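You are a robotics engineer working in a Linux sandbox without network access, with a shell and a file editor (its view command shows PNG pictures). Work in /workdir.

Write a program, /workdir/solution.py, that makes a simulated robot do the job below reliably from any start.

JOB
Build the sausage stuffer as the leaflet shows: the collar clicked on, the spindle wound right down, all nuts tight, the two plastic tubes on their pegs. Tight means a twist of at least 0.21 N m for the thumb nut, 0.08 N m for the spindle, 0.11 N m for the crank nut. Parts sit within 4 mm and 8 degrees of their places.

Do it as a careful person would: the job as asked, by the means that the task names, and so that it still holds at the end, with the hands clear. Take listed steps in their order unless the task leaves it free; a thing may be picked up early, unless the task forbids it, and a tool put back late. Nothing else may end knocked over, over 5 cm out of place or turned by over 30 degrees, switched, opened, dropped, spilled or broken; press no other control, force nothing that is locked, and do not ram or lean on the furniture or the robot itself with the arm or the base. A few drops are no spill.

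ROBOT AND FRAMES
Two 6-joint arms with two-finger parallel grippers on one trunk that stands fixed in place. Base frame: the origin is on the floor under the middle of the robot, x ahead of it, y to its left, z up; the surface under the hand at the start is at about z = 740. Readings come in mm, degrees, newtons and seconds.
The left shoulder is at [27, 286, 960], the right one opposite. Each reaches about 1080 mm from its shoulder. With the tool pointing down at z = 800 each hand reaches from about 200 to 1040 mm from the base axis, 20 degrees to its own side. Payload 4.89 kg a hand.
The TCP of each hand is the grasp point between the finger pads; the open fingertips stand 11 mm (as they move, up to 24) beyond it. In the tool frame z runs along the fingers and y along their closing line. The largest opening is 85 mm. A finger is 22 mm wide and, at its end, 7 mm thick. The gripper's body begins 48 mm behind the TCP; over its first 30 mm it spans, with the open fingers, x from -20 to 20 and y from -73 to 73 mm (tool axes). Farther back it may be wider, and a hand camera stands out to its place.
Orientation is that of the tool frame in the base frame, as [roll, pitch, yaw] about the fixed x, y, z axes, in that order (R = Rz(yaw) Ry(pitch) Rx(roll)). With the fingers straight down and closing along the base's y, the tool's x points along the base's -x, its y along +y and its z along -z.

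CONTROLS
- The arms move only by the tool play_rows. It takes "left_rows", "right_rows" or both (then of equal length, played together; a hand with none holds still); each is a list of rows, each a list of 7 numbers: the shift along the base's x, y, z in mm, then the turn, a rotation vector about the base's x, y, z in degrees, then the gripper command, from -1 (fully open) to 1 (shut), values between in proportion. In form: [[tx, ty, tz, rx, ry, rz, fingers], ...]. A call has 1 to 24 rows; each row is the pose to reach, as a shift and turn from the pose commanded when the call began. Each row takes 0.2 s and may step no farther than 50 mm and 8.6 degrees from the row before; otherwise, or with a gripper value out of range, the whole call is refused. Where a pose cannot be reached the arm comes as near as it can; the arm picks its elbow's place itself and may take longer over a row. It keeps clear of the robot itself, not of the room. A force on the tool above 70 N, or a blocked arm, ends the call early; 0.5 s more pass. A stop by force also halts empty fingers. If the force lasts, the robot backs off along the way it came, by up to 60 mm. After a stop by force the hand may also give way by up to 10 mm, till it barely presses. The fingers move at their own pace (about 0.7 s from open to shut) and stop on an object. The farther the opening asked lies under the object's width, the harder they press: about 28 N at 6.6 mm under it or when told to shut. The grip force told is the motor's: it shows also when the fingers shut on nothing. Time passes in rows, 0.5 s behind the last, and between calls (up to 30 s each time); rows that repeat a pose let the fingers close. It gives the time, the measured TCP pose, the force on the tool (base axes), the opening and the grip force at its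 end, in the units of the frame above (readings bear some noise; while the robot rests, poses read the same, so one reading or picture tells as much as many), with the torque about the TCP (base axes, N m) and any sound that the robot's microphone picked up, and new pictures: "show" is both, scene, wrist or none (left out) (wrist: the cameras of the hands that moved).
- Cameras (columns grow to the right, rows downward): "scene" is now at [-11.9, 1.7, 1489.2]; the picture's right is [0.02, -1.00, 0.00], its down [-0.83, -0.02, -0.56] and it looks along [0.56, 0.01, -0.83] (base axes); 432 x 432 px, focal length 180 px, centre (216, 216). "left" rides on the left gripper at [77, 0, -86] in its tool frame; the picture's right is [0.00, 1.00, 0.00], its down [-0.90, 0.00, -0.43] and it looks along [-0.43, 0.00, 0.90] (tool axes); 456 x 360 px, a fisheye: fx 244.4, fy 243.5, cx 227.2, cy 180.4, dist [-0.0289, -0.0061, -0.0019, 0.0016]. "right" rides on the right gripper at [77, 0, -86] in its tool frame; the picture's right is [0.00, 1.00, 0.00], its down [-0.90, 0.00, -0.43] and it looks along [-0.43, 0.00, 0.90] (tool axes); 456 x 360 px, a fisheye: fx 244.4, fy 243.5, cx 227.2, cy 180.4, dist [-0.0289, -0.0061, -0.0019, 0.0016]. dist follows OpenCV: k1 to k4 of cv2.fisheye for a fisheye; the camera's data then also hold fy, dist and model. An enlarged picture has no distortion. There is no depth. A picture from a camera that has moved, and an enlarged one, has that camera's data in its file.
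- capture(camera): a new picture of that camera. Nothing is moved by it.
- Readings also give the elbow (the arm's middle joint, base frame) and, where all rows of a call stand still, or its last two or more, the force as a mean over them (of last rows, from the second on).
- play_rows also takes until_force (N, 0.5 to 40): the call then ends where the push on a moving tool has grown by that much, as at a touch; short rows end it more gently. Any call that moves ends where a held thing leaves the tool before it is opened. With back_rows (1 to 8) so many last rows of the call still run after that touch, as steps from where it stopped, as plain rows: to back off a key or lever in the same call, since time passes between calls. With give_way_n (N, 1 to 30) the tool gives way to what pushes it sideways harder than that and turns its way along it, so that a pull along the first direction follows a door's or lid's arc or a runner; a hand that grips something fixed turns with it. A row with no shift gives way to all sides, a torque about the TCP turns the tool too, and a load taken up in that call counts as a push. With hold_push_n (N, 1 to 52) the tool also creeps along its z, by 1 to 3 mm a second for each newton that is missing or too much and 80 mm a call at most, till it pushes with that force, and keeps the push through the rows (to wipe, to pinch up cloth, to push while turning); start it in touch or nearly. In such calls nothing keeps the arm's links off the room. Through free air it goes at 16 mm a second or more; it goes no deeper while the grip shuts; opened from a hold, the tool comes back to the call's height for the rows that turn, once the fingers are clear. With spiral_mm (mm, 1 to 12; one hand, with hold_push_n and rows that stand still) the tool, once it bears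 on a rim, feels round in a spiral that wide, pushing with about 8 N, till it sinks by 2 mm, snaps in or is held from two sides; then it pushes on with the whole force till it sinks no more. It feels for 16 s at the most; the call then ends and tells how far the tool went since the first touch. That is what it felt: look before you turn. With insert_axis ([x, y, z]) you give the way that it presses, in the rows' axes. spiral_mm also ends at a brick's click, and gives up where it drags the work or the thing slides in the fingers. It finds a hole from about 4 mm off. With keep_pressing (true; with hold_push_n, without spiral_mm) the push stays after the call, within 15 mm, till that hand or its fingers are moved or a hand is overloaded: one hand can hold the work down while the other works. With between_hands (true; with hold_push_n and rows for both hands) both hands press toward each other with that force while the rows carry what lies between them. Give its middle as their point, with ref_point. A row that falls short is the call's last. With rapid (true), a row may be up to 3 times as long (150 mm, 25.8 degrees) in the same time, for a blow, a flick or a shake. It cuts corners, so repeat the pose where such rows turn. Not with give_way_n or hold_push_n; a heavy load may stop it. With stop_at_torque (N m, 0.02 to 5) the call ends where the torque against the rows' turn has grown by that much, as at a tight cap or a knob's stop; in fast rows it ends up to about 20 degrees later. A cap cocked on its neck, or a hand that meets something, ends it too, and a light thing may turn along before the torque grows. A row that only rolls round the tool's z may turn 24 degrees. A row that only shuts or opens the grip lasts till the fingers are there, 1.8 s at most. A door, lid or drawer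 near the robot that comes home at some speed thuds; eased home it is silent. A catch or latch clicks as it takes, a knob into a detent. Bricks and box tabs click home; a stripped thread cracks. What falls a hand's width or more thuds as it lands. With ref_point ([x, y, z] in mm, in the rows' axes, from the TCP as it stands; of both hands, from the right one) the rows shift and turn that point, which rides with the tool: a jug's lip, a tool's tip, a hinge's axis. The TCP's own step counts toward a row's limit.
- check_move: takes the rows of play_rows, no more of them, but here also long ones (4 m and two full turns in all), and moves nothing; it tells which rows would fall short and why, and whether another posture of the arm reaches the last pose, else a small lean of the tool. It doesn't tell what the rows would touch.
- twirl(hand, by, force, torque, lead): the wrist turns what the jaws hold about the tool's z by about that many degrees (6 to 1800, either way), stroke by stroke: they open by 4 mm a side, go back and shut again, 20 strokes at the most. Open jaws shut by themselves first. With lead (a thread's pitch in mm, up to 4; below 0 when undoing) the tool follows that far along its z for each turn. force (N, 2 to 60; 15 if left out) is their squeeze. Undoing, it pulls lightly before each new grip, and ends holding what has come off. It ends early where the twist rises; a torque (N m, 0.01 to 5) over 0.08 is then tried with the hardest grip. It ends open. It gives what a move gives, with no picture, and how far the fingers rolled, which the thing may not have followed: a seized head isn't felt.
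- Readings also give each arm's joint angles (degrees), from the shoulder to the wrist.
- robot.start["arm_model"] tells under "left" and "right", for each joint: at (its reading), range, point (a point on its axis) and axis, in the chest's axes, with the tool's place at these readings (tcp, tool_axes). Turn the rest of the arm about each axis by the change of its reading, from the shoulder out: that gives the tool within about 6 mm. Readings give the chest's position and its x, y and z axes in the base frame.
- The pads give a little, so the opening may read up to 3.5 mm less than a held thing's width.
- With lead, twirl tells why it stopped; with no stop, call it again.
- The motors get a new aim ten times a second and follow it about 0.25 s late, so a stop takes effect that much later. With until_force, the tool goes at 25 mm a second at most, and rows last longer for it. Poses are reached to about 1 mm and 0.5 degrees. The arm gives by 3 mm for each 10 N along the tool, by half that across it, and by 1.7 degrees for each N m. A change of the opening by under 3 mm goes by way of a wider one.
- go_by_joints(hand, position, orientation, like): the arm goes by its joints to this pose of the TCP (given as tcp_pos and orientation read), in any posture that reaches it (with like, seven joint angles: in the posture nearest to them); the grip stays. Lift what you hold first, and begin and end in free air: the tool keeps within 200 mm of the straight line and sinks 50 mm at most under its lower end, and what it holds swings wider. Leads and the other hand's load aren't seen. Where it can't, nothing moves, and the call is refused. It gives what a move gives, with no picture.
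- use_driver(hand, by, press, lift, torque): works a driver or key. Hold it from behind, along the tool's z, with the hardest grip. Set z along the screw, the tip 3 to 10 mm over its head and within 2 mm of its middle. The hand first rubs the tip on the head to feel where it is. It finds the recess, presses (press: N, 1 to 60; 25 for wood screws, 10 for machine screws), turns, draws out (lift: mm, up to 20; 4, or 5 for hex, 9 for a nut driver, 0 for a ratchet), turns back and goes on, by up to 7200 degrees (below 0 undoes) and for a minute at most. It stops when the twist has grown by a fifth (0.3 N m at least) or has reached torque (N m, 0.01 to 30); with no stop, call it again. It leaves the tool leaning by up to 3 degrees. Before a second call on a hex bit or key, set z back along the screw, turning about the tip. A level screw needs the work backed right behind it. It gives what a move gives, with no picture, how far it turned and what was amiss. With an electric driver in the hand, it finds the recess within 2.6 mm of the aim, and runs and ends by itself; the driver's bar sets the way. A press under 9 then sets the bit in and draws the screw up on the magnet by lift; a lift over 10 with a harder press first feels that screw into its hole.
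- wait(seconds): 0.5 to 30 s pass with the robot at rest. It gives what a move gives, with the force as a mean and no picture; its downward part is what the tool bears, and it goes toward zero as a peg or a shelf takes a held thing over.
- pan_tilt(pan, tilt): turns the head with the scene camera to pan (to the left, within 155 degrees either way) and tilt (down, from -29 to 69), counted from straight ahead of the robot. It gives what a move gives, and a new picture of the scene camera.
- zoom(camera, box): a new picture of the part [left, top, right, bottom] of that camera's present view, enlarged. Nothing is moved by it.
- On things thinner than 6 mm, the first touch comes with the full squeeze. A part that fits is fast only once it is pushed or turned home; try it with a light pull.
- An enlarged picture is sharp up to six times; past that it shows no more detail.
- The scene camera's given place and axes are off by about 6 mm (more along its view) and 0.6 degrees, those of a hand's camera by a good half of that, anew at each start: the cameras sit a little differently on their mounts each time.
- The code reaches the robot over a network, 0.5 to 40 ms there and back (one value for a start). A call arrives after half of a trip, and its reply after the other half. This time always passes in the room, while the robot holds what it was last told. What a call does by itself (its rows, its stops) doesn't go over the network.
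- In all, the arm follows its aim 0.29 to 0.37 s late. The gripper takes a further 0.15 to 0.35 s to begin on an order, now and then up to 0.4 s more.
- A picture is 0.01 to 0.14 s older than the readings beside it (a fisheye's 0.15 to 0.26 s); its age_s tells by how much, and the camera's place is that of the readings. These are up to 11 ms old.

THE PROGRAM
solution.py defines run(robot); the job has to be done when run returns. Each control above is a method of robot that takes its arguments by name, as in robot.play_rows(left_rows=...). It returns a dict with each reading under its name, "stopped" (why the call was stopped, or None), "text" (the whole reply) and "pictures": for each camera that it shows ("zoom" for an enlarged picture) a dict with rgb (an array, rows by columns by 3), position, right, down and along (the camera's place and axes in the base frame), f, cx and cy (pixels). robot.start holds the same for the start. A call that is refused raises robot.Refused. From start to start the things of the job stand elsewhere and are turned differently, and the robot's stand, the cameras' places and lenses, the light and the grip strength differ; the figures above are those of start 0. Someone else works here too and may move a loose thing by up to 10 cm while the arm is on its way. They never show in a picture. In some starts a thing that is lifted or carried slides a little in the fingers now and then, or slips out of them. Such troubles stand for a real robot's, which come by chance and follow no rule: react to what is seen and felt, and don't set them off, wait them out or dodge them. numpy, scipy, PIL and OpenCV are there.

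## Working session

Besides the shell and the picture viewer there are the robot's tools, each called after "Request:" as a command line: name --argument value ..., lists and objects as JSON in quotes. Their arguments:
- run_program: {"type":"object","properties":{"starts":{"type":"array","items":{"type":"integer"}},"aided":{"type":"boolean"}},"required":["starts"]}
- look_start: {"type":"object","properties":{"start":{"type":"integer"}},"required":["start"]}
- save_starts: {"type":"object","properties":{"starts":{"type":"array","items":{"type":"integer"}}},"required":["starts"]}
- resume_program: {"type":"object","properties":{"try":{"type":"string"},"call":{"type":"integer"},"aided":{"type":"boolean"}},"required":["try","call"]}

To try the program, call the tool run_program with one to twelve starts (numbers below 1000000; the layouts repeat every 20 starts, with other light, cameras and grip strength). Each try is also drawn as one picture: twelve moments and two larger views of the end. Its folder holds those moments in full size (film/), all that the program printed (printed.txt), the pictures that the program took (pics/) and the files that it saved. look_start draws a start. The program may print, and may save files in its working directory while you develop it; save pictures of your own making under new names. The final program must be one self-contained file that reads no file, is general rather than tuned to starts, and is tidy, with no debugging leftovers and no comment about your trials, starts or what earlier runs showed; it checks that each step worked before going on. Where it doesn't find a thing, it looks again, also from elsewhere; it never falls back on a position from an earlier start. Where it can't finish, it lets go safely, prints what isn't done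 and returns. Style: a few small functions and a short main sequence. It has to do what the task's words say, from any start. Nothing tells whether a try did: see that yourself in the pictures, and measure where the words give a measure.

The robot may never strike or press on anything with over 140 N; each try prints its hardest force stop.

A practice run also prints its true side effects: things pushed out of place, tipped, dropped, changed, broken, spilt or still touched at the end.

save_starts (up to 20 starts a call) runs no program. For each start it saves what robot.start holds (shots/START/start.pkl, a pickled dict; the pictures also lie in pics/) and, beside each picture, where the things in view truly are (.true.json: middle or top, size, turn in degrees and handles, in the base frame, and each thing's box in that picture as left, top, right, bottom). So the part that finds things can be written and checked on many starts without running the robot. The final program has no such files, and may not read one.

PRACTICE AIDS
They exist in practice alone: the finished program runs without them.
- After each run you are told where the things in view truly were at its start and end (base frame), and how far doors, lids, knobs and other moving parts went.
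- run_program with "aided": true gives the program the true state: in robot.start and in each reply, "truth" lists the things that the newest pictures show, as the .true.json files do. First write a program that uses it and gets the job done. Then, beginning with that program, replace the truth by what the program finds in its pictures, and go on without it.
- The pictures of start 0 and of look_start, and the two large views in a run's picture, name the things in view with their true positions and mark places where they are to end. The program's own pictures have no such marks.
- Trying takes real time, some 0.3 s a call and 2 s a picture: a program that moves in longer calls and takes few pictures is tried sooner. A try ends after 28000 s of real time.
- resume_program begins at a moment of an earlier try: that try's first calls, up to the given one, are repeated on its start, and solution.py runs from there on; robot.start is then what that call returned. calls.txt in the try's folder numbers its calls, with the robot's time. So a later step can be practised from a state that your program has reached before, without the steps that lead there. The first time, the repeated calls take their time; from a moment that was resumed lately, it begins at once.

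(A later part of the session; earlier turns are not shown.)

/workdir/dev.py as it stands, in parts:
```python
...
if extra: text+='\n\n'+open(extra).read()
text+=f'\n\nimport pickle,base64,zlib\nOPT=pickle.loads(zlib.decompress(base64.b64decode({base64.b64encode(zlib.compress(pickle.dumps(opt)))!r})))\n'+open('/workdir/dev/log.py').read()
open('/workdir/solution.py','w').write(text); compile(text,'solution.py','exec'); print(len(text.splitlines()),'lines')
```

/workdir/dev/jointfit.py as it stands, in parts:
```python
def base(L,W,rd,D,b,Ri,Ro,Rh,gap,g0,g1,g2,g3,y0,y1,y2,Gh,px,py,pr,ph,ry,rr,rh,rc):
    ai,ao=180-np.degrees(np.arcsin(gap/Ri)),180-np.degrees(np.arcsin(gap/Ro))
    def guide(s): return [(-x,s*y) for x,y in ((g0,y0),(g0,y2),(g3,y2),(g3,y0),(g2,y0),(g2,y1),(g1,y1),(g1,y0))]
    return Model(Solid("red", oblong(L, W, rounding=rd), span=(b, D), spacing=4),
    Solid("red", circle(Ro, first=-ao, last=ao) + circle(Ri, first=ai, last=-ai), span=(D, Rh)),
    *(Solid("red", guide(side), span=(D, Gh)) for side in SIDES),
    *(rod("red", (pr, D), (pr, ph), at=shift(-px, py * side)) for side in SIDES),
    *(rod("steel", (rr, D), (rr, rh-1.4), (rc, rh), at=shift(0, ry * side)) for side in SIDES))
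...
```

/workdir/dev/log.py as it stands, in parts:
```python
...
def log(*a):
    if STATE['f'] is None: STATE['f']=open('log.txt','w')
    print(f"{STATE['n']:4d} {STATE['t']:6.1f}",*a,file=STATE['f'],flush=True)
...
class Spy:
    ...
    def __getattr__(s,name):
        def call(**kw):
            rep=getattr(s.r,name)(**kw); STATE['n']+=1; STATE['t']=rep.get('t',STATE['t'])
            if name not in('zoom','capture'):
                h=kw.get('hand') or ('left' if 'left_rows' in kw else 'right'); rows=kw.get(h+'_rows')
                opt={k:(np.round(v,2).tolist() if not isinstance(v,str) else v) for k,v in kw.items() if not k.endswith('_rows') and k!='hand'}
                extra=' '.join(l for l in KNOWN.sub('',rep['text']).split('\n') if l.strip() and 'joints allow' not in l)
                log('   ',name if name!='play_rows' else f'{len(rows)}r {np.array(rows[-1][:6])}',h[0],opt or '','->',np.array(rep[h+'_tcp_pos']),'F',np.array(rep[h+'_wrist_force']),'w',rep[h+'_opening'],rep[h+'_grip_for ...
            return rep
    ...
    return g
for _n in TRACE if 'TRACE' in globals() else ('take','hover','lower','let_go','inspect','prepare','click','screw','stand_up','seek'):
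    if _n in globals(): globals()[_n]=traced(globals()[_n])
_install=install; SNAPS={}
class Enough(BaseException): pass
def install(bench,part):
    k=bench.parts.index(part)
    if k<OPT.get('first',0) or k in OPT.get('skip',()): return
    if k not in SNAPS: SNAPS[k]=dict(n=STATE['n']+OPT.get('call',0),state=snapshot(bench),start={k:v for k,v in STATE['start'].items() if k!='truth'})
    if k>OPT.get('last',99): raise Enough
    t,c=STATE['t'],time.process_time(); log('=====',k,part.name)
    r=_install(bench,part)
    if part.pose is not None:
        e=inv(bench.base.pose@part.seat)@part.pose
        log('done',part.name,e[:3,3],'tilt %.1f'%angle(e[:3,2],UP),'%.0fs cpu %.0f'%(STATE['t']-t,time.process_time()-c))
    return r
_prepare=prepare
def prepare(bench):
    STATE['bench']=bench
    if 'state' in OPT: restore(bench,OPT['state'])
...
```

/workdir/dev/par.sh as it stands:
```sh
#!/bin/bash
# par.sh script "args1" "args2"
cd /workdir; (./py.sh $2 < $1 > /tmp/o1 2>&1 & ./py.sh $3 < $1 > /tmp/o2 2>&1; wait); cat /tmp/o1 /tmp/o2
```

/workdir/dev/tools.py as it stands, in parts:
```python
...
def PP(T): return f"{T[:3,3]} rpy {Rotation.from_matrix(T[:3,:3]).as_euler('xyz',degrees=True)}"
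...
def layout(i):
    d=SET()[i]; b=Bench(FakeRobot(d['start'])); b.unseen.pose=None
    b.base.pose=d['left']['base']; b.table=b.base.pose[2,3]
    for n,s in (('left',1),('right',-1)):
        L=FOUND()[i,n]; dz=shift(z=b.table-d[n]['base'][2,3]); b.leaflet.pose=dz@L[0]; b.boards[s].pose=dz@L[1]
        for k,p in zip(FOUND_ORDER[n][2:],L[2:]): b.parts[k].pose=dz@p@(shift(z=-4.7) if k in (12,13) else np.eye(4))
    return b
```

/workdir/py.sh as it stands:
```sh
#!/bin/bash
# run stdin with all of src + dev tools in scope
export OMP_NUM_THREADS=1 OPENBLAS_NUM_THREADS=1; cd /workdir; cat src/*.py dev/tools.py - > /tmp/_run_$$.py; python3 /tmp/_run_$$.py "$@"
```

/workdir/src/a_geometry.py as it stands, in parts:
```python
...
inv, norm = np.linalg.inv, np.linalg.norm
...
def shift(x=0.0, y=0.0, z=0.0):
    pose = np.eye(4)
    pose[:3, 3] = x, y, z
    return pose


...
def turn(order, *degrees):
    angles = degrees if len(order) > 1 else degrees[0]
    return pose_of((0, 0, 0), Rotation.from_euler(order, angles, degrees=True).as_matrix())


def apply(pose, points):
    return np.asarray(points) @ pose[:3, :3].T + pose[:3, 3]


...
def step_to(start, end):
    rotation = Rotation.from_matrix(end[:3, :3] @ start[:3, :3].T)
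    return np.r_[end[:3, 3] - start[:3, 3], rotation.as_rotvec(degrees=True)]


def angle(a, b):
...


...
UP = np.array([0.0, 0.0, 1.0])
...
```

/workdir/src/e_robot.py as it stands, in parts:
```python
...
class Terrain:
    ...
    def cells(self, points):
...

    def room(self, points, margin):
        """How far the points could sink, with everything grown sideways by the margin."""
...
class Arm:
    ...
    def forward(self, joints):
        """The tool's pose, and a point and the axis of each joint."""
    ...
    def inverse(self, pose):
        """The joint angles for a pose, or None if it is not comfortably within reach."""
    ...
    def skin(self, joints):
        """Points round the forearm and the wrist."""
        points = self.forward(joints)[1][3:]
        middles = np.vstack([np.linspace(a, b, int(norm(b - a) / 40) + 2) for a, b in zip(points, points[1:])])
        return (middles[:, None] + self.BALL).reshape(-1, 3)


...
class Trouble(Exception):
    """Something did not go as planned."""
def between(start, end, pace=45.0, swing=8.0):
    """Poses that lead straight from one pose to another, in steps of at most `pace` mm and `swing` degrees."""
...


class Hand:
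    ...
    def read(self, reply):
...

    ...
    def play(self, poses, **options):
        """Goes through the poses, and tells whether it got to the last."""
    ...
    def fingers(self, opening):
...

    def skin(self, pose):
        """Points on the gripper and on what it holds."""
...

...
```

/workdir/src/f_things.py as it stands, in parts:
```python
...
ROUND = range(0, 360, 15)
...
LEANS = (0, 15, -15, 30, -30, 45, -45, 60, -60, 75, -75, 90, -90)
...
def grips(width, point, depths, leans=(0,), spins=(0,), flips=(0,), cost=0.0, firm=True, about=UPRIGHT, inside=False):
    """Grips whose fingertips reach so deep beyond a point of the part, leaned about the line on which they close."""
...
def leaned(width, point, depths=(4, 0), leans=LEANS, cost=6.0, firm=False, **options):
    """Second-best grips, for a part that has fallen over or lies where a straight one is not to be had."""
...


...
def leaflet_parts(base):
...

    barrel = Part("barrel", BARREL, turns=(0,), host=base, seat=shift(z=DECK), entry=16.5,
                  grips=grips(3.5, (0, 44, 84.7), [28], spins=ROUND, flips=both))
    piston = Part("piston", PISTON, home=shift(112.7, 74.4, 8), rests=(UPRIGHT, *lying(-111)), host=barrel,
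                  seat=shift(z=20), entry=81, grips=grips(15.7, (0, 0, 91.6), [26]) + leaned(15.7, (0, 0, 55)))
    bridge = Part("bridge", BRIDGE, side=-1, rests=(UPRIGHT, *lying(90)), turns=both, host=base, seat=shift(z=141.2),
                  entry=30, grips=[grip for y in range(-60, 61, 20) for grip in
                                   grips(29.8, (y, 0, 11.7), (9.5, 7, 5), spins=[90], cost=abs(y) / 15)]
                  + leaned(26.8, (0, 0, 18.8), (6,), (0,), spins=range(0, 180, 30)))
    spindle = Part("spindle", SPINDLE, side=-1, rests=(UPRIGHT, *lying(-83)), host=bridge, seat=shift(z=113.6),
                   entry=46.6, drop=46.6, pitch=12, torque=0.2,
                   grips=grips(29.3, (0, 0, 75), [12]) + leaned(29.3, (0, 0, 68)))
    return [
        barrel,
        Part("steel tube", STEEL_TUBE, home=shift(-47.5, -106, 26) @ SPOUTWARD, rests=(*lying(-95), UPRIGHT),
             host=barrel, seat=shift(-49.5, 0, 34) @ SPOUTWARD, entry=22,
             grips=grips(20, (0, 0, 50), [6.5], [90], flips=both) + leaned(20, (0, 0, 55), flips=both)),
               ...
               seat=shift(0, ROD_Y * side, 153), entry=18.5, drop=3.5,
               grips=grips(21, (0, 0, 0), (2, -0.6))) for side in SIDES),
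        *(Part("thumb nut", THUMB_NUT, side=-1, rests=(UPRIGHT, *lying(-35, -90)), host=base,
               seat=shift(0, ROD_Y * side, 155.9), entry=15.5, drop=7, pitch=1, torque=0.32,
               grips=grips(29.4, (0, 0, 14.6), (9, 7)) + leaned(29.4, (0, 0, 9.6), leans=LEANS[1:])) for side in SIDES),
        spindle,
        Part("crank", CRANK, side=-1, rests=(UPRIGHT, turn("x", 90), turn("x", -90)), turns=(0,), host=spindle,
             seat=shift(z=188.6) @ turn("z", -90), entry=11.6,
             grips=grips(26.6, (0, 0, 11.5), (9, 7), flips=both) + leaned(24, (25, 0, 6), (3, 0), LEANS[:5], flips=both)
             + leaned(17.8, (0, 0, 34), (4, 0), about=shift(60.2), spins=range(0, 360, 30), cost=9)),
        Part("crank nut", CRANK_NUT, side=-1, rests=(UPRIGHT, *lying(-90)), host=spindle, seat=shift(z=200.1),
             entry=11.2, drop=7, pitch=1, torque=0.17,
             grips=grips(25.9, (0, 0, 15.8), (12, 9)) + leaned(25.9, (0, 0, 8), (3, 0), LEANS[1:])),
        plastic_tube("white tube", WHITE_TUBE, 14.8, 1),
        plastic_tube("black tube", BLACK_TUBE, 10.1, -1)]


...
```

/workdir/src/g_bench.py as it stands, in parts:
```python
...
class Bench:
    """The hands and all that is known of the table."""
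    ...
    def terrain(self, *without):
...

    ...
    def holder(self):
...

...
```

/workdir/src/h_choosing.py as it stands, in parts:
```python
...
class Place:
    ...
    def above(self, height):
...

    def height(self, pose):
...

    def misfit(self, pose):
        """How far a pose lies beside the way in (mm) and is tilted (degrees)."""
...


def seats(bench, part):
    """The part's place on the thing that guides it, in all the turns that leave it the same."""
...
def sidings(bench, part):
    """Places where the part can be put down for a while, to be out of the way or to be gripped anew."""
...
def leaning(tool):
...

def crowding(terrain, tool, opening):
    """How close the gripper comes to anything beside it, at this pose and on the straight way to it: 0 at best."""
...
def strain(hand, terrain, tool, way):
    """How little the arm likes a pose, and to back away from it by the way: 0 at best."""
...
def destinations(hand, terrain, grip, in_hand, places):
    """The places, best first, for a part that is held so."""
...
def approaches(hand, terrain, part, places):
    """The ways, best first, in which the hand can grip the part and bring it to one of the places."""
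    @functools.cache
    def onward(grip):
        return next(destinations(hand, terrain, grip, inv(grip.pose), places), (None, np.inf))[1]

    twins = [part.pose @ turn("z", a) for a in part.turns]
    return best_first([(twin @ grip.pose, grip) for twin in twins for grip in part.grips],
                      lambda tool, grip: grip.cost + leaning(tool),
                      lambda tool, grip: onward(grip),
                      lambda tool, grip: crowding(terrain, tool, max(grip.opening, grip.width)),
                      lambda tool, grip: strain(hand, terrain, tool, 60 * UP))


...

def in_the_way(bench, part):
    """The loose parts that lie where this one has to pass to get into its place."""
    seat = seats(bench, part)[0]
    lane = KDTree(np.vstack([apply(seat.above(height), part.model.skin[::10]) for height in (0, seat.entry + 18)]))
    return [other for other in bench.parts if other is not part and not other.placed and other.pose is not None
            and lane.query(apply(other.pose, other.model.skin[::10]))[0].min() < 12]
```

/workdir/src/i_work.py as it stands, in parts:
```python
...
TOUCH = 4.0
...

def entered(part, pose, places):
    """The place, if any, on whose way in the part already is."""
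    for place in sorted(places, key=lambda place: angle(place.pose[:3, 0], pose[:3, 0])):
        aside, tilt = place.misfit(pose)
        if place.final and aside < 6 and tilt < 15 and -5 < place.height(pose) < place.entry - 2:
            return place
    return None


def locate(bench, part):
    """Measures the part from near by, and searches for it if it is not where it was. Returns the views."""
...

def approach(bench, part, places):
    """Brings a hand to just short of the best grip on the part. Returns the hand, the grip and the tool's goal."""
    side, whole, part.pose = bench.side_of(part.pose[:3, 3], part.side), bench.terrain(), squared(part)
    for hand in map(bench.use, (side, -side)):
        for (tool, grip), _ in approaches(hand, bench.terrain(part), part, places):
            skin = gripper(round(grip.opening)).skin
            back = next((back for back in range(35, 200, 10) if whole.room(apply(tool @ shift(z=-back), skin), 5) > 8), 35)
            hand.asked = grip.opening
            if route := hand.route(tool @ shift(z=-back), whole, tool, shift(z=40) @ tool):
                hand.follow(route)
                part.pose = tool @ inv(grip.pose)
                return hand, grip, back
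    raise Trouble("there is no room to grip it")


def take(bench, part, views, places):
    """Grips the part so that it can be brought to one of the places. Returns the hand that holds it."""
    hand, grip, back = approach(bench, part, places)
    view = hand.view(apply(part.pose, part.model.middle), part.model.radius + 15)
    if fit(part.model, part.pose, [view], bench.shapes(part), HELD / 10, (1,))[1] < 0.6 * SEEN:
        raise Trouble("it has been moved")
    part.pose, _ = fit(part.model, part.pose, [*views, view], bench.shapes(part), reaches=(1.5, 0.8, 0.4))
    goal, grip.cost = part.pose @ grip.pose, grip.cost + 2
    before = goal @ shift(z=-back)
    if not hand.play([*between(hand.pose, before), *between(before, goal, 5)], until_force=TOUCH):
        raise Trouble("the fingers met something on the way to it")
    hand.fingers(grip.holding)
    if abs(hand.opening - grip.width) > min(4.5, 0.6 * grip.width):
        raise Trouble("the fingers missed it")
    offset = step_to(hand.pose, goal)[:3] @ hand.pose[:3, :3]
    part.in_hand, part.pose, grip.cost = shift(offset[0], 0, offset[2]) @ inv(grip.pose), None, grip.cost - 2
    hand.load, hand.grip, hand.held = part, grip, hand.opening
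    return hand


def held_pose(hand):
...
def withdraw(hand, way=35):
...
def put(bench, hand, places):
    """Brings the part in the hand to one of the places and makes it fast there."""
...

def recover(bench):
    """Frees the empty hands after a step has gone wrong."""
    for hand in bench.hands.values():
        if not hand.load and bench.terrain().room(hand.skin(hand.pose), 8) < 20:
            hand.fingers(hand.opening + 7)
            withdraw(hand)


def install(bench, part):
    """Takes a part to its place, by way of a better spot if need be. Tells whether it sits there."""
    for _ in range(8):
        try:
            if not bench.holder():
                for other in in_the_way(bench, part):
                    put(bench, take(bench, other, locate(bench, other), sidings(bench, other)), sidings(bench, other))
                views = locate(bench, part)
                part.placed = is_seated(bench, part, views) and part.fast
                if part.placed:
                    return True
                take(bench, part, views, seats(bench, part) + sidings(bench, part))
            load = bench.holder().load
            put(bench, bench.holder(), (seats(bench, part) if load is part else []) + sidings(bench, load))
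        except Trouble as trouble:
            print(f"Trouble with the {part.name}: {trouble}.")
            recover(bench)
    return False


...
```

View /workdir/v/a.png

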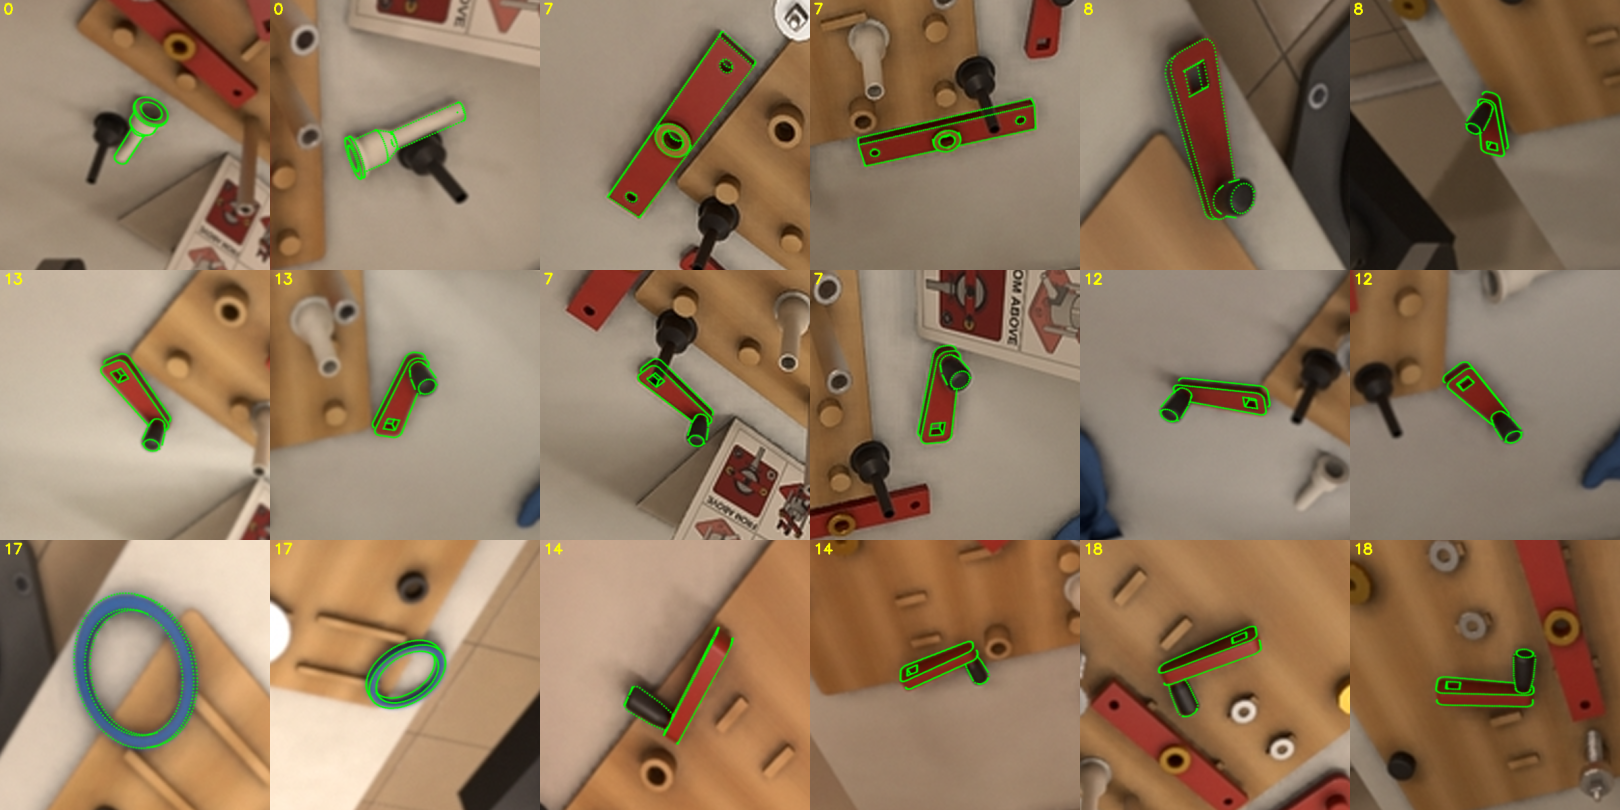

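```bash
cd /workdir; python3 - <<'EOF'
def sub(f,a,b):
    s=open(f).read(); assert s.count(a)==1,(f,a); open(f,'w').write(s.replace(a,b))
f='src/f_things.py'
sub(f,'+ leaned(26.8, (0, 0, 18.8), (6,), (0,), spins=range(0, 180, 30)))','+ grips(26.8, (0, 0, 18.8), [6], spins=range(0, 180, 30), cost=6))')
sub(f,'''grips=grips(26.6, (0, 0, 11.5), (9, 7), flips=both) + leaned(24, (25, 0, 6), (3, 0), LEANS[:5], flips=both)
             + leaned(17.8, (0, 0, 34), (4, 0), about=shift(60.2), spins=range(0, 360, 30), cost=9)),''',
'''grips=grips(26.6, (0, 0, 11.5), (9, 7), flips=both) + grips(24, (25, 0, 11.5), (9, 7), flips=both, cost=2)
             + leaned(24, (25, 0, 6), (3, 0), LEANS[1:5], flips=both)
             + leaned(17.8, (0, 0, 34), [12], [0], about=shift(60.2), spins=range(0, 360, 30))
             + leaned(17.8, (0, 0, 34), about=shift(60.2), spins=(90, 270), cost=9)),''')
f='src/h_choosing.py'
sub(f,'''    @functools.cache
    def onward(grip):
        return next(destinations(hand, terrain, grip, inv(grip.pose), places), (None, np.inf))[1]

''','''    least = [min((place.cost for place in places if firm or not place.final), default=np.inf) for firm in (0, 1)]

    @functools.cache
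    def onward(grip):
        return next(destinations(hand, terrain, grip, inv(grip.pose), places), (None, np.inf))[1] - least[grip.firm]

''')
sub(f,'grip.cost + leaning(tool),','grip.cost + leaning(tool) + least[grip.firm],')
EOF
./py.sh <<'EOF'
b=layout(12); p=b.parts[18]; print(PP(p.pose))
for q in b.parts[:18]: q.pose=seats(b,q)[0].pose
h=b.hands[-1]; ter=b.terrain(p); g=p.grips[0]
print([round(crowding(ter,p.pose@turn('z',a)@g.pose,g.opening),1) for a in ROUND])
print([round(strain(h,ter,p.pose@turn('z',a)@g.pose,60*UP),1) for a in ROUND])
S=seats(b,p)
print([round(crowding(ter,s.pose@g.pose,g.parting),1) for s in S])
print([round(strain(h,ter,s.pose@g.pose,35*UP),1) for s in S]); print(PP(S[0].pose))
EOF
dev/par.sh dev/t_plan.py "(7,8,4)" "(12,13,14,18)"
```

```text
[ 629.17 -465.82  746.66] rpy [-0.25 -0.49  6.1 ]
[np.float64(0.0), np.float64(0.0), np.float64(0.0), np.float64(0.0), np.float64(0.0), np.float64(0.0), np.float64(0.0), np.float64(0.0), np.float64(0.0), np.float64(0.0), np.float64(0.0), np.float64(0.0), np.float64(0.0), np.float64(0.0), np.float64(0.0), np.float64(0.0), np.float64(0.0), np.float64(0.0), np.float64(0.0), np.float64(0.0), np.float64(0.0), np.float64(0.0), np.float64(0.0), np.float64(0.0)]
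[np.float64(0.1), np.float64(0.2), np.float64(0.4), np.float64(0.6), np.float64(0.9), np.float64(1.2), np.float64(1.6), np.float64(2.1), np.float64(2.6), np.float64(3.1), inf, inf, np.float64(3.0), np.float64(2.4), np.float64(2.0), np.float64(1.5), np.float64(1.1), np.float64(0.8), np.float64(0.5), np.float64(0.3), np.float64(0.2), np.float64(0.1), np.float64(0.0), np.float64(0.0)]
[np.float64(4.2), np.float64(4.2), np.float64(2.6), np.float64(2.6), inf, inf, inf, inf, inf, inf, np.float64(2.6), inf, inf, inf, inf, inf, inf, inf, inf, inf, inf, inf, np.float64(4.2), np.float64(2.6)]
[inf, inf, inf, inf, inf, inf, inf, inf, inf, inf, inf, inf, inf, inf, inf, inf, inf, inf, inf, inf, inf, inf, inf, inf]
[558.23 -12.04 754.38] rpy [  0.     0.   173.71]
7 cpu 14 6:collar g6.0 lean13>15 room12>12 ASIDE10 3s; 9:bridge g6.0 lean1>0 room12>12  1s
8 cpu 22 4:seal g6.0 lean8>0 room12>12 ASIDE11 3s; 15:crank g7.5 lean28>30 room12>12 ASIDE14 11s; 15:crank OTHER g0.0 lean0>0 room12>8  0s
4 cpu 9 1:crank g0.0 lean1>0 room12>12 ASIDE15 0s; 12:thumb nut g6.0 lean10>15 room12>12 ASIDE12 1s; 15:crank OTHER g0.0 lean0>0 room12>8  0s
12 cpu 20 4:seal g6.0 lean17>0 room12>12 ASIDE10 3s; 17:white tube g7.5 lean39>60 room12>12  5s; 18:black tube g6.0 lean29>30 room12>8  3s
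13 cpu 23 4:seal g7.5 lean8>15 room12>12 ASIDE10 6s; 15:crank g3.5 lean3>0 room1>8  1s; 16:crank nut g6.0 lean20>15 room12>12 ASIDE12 2s; 18:black tube g7.5 lean38>60 room12>12  5s
14 cpu 8 15:crank g9.0 lean29>60 room5>12 ASIDE13 3s
18 cpu 10 15:crank g10.5 lean28>60 room5>12 ASIDE12 3s; 18:black tube g7.5 lean39>60 room12>12  2s
```

```bash
cd /workdir; ./py.sh <<'EOF'
b=layout(12); p=b.parts[18]
for q in b.parts[:18]: q.pose=seats(b,q)[0].pose
h=b.hands[-1]; ter=b.terrain(p); g=p.grips[0]
T=seats(b,p)[2].pose@g.pose
j=h.arm.inverse(T); print(j,PP(T)); print(h.arm.forward(j)[1]); 
sk=h.arm.skin(j); print(ter.room(sk,12)); r=sk[:,2]-ter.table-ter.grown[12][ter.cells(sk)]/10; print(sk[r.argmin()])
print(b.parts[15].pose[:3,3], apply(b.parts[15].pose,(60,0,45)))
EOF
```

```text
None [558.23 -12.04 837.58] rpy [180.     0.    23.71]Traceback (most recent call last):
  File "/tmp/_run_2990.py", line 1676, in <module>
    j=h.arm.inverse(T); print(j,PP(T)); print(h.arm.forward(j)[1]);
                                              ~~~~~~~~~~~~~^^^
  File "/tmp/_run_2990.py", line 669, in forward
    for point, axis, change in zip(self.points, self.axes, joints - self.rest):
                                                           ~~~~~~~^~~~~~~~~~~
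TypeError: unsupported operand type(s) for -: 'NoneType' and 'float'
```

```bash
cd /workdir; ./py.sh <<'EOF'
b=layout(12); p=b.parts[18]
for q in b.parts[:18]: q.pose=seats(b,q)[0].pose
h=b.hands[-1]; ter=b.terrain(p); g=p.grips[0]
T=seats(b,p)[10].pose@g.pose
j=h.arm.inverse(T); print(j,PP(T)); print(h.arm.forward(j)[1]); 
sk=h.arm.skin(j); print(ter.room(sk,12)); r=sk[:,2]-ter.table-ter.grown[12][ter.cells(sk)]/10; print(sk[r.argmin()])
print(b.parts[15].pose[:3,3], apply(b.parts[15].pose,(60,0,45)))
EOF
```

```text
[ 27.3   31.49   0.    96.77 128.25  90.    63.6 ] [558.23 -12.04 837.58] rpy [180.     0.   143.71]
[[  60.17 -420.08  959.9 ]
 [  -3.12 -297.47  959.9 ]
 [  -3.12 -297.47  959.9 ]
 [ 254.16 -312.   1322.3 ]
 [ 527.68 -170.71 1079.62]
 [ 469.37  -57.85 1079.62]
 [ 558.22  -11.99  979.67]]
-9.94818773300068
[493.58 -23.46 962.23]
[482.64 -77.16 926.98] [489.21 -17.52 971.98]
```

```bash
cd /workdir; python3 - <<'EOF'
def sub(f,a,b):
    s=open(f).read(); assert s.count(a)==1,(f,a); open(f,'w').write(s.replace(a,b))
sub('src/e_robot.py','''        points = self.forward(joints)[1][3:]
''','''        tool, points, _ = self.forward(joints)
        points = np.vstack([points[3:6], apply(tool, (0, 0, -230))])
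''')
f='src/i_work.py'
sub(f,'''    if not hand.play([*between(hand.pose, before), *between(before, goal, 5)], until_force=TOUCH):
        raise Trouble("the fingers met something on the way to it")
''','''    if not hand.play([*between(hand.pose, before), *between(before, goal, 5)], until_force=TOUCH):
        if norm(step_to(hand.pose, goal)[:3]) > 2.5:
            raise Trouble("the fingers met something on the way to it")
        withdraw(hand, 2)
''')
sub(f,'''def approach(bench, part, places):''','''def approach(bench, part, places):''')
sub(f,'''    raise Trouble("there is no room to grip it")
''','''    raise Crowded("there is no room to grip it")
''')
sub(f,'''def entered(part''','''class Crowded(Trouble):
    """Other things leave no room for the fingers."""


def entered(part''')
sub(f,'''def install(bench, part):
    """Takes a part to its place, by way of a better spot if need be. Tells whether it sits there."""
    for _ in range(8):
        try:
            if not bench.holder():
                for other in in_the_way(bench, part):
                    put(bench, take(bench, other, locate(bench, other), sidings(bench, other)), sidings(bench, other))
                views = locate(bench, part)
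''','''def set_aside(bench, part):
    views, places = locate(bench, part), sidings(bench, part)
    put(bench, take(bench, part, views, places), places)


def install(bench, part):
    """Takes a part to its place, by way of a better spot if need be. Tells whether it sits there."""
    crowded = False
    for _ in range(8):
        try:
            if not bench.holder():
                for other in neighbours(bench, part)[:1] if crowded else in_the_way(bench, part):
                    crowded = False
                    set_aside(bench, other)
                views = locate(bench, part)
''')
sub(f,'''            recover(bench)
    return False''','''            crowded = isinstance(trouble, Crowded)
            recover(bench)
    return False''')
f='src/h_choosing.py'
s=open(f).read(); i=s.index('def in_the_way')
s=s[:i]+'''def loose_near(bench, part, poses, reach):
    """The other loose parts within reach of this one at some poses, the nearest first."""
    tree = KDTree(np.vstack([apply(pose, part.model.skin[::10]) for pose in poses]))
    gaps = {other: tree.query(apply(other.pose, other.model.skin[::10]))[0].min()
            for other in bench.parts if other is not part and not other.placed and other.pose is not None}
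    return sorted((other for other in gaps if gaps[other] < reach), key=gaps.get)


def in_the_way(bench, part):
    seat = seats(bench, part)[0]
    return loose_near(bench, part, [seat.pose, seat.above(seat.entry + 18)], 12)


def neighbours(bench, part):
    return loose_near(bench, part, [part.pose], 70)
'''
open(f,'w').write(s)
f='dev/log.py'
s=open(f).read()
s=s.replace('''KNOWN=re.compile(r'^(t|left_\\w+|right_\\w+|left_joint angles|right_joint angles|chest \\w+|head pan, tilt|stopped|truth)\\b.*$',re.M)''',
'''KNOWN=re.compile(r'^(t|(left|right)_(tcp_pos|orientation|wrist_force|torque|opening|grip_force|joint angles|elbow)|chest \\w+|head pan, tilt|stopped|truth):.*$',re.M)''')
s=s.replace("if name not in('zoom','capture'):","if name=='check_move':\n                if 'short' in rep['text']: log('    check',rep['text'][:110])\n            elif name not in('zoom','capture'):")
s=s.replace("('take','hover','lower','let_go','inspect','prepare','click','screw','stand_up','seek')","('locate','approach','take','hover','feed','click','screw','put','set_aside','recover','check_host','finish')")
s=s.replace("if k<OPT.get('first',0) or k in OPT.get('skip',()): return","if k<OPT.get('first',0) or k in OPT.get('skip',()): return True")
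s=s.replace("e=inv(bench.base.pose@part.seat)@part.pose","e=inv(seats(bench,part)[0].pose)@part.pose")
s=s.replace("log('done',part.name,","log('done' if r else 'FAILED',part.name,")
s=s.replace("_install=install; SNAPS={}","""_install=install; SNAPS={}
_approach=approach
def approach(bench,part,places):
    r=_approach(bench,part,places); T=part.pose@r[1].pose
    log('grip cost %.1f lean %.0f open %.0f back %d room %.0f'%(r[1].cost,angle(T[:3,2],-UP),r[1].opening,r[2],12/np.exp(crowding(bench.terrain(part),T,max(r[1].opening,r[1].width))/3)),r[0].name); return r
_hover=hover
def hover(bench,hand,places):
    r=_hover(bench,hand,places); log('place',r.pose[:3,3],'final' if r.final else 'ASIDE %.0f'%r.cost,'lean %.0f'%angle(hand.pose[:3,2],-UP),'misfit %.1f %.1f'%r.misfit(held_pose(hand))); return r
_feed=feed
def feed(hand,place):
    r=_feed(hand,place); log('fed to %.1f'%place.height(held_pose(hand))); return r
_find=Bench.find
def find(self,part,views,clues,middle,reach,home=None):
    _find(self,part,views,clues,middle,reach,home)
    if self.unseen.pose is None: log('SEARCH',part.name,middle,reach,'->',part.pose[:3,3])
Bench.find=find""")
open(f,'w').write(s)
EOF
python3 dev.py last=6
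```

```text
1690 lines
```

Request:
run_program --starts '[1,2]'

```text
start 1: the program ran to its end; ended at 721 s after 379 calls; force stops 0; side effects: stuffer seal is still touched; picture: runs/021_start1/film.png
truly, at the start (base frame, mm): stuffer base middle [664.0, -137.0, 825.0], turned -87.0 degrees; stuffer barrel middle [722.0, 66.0, 790.0], turned -87.0 degrees; steel tube middle [535.0, 26.0, 766.0], turned -87.0 degrees; locking fork middle [644.0, 52.0, 777.0], turned -87.0 degrees; piston middle [728.0, 216.0, 794.0], turned -87.0 degrees; piston seal middle [512.0, 227.0, 760.0], turned 85.0 degrees; seal plate middle [624.0, 211.0, 765.0], turned -87.0 degrees; stuffer bridge middle [685.0, -370.0, 765.0], turned -90.0 degrees; spacer middle [760.0, -300.0, 810.0], turned -90.0 degrees; washer middle [615.0, -300.0, 757.0], turned -90.0 degrees; white tube middle [761.0, -410.0, 790.0], turned 40.0 degrees; spacer middle [760.0, -355.0, 810.0], turned -90.0 degrees; washer middle [615.0, -355.0, 757.0], turned -90.0 degrees; black tube middle [729.0, -495.0, 790.0], turned -13.0 degrees; crank middle [837.0, -529.0, 763.0], turned 100.0 degrees; stem collar middle [476.0, 86.0, 755.0], turned -15.0 degrees
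truly, at the end (base frame, mm): stuffer base middle [664.0, -137.0, 825.0], turned -87.0 degrees; stuffer barrel middle [652.0, -138.0, 798.0], turned -88.0 degrees; steel tube middle [572.0, -141.0, 773.0], turned -87.0 degrees; locking fork middle [608.0, -139.0, 785.0], turned -87.0 degrees; piston middle [664.0, -137.0, 806.0], turned -171.0 degrees; piston seal middle [399.0, 518.0, 1070.0], turned 117.0 degrees; seal plate middle [624.0, 211.0, 765.0], turned -87.0 degrees; stuffer bridge middle [685.0, -370.0, 765.0], turned -90.0 degrees; spacer middle [760.0, -300.0, 810.0], turned -90.0 degrees; washer middle [615.0, -300.0, 757.0], turned -90.0 degrees; white tube middle [761.0, -410.0, 790.0], turned 40.0 degrees; spacer middle [760.0, -355.0, 810.0], turned -90.0 degrees; washer middle [615.0, -355.0, 757.0], turned -90.0 degrees; black tube middle [729.0, -495.0, 790.0], turned -13.0 degrees; crank middle [837.0, -529.0, 763.0], turned 100.0 degrees; stem collar middle [476.0, 86.0, 755.0], turned -15.0 degrees
Trouble with the seal: the fingers missed it.
Trouble with the seal: there is no room to grip it.
Trouble with the seal: there is no room to grip it.
Trouble with the seal: there is no room to grip it.
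Trouble with the seal: there is no room to grip it.
Trouble with the seal: there is no room to grip it.
Trouble with the seal: there is no room to grip it.
Trouble with the seal: there is no room to grip it.
Not done: seal, seal plate, collar, spacer, spacer, bridge, washer, washer, thumb nut, thumb nut, spindle, crank, crank nut, white tube, black tube
t 722 cpu 168

start 2: the program ran to its end; ended at 677 s after 367 calls; force stops 0; side effects: stuffer seal is still touched; picture: runs/021_start2/film.png
truly, at the start (base frame, mm): stuffer base middle [501.0, -27.0, 825.0], turned -89.0 degrees; stuffer barrel middle [584.0, 170.0, 790.0], turned -90.0 degrees; steel tube middle [394.0, 140.0, 766.0], turned -90.0 degrees; locking fork middle [505.0, 160.0, 777.0], turned -90.0 degrees; piston middle [597.0, 320.0, 794.0], turned -90.0 degrees; piston seal middle [323.0, 316.0, 755.0], turned 103.0 degrees; seal plate middle [493.0, 320.0, 765.0], turned -90.0 degrees; stuffer bridge middle [535.0, -270.0, 765.0], turned -90.0 degrees; spacer middle [610.0, -200.0, 810.0], turned -90.0 degrees; washer middle [465.0, -200.0, 757.0], turned -90.0 degrees; white tube middle [582.0, -392.0, 790.0], turned 9.0 degrees; spacer middle [610.0, -255.0, 810.0], turned -90.0 degrees; washer middle [465.0, -255.0, 757.0], turned -90.0 degrees; black tube middle [644.0, -420.0, 790.0], turned -46.0 degrees; crank middle [547.0, -468.0, 765.0], turned -9.0 degrees; stem collar middle [483.0, 247.0, 755.0], turned -49.0 degrees
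truly, at the end (base frame, mm): stuffer base middle [501.0, -27.0, 825.0], turned -89.0 degrees; stuffer barrel middle [488.0, -27.0, 798.0], turned -89.0 degrees; steel tube middle [408.0, -29.0, 773.0], turned -89.0 degrees; locking fork middle [443.0, -27.0, 785.0], turned 91.0 degrees; piston middle [501.0, -26.0, 806.0], turned 171.0 degrees; piston seal middle [400.0, 520.0, 1073.0], turned 128.0 degrees; seal plate middle [493.0, 320.0, 765.0], turned -90.0 degrees; stuffer bridge middle [535.0, -270.0, 765.0], turned -90.0 degrees; spacer middle [610.0, -200.0, 810.0], turned -90.0 degrees; washer middle [465.0, -200.0, 757.0], turned -90.0 degrees; white tube middle [582.0, -392.0, 790.0], turned 9.0 degrees; spacer middle [610.0, -255.0, 810.0], turned -90.0 degrees; washer middle [465.0, -255.0, 757.0], turned -90.0 degrees; black tube middle [644.0, -420.0, 790.0], turned -46.0 degrees; crank middle [547.0, -468.0, 765.0], turned -9.0 degrees; stem collar middle [483.0, 247.0, 755.0], turned -50.0 degrees
Trouble with the seal: the fingers missed it.
Trouble with the seal: the fingers missed it.
Trouble with the seal: it is nowhere to be seen.
Trouble with the seal: the fingers met something on the way to it.
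Trouble with the seal: the fingers missed it.
Trouble with the seal: there is no room to grip it.
Trouble with the seal: there is no room to grip it.
Not done: seal, seal plate, collar, spacer, spacer, bridge, washer, washer, thumb nut, thumb nut, spindle, crank, crank nut, white tube, black tube
t 677 cpu 138
```

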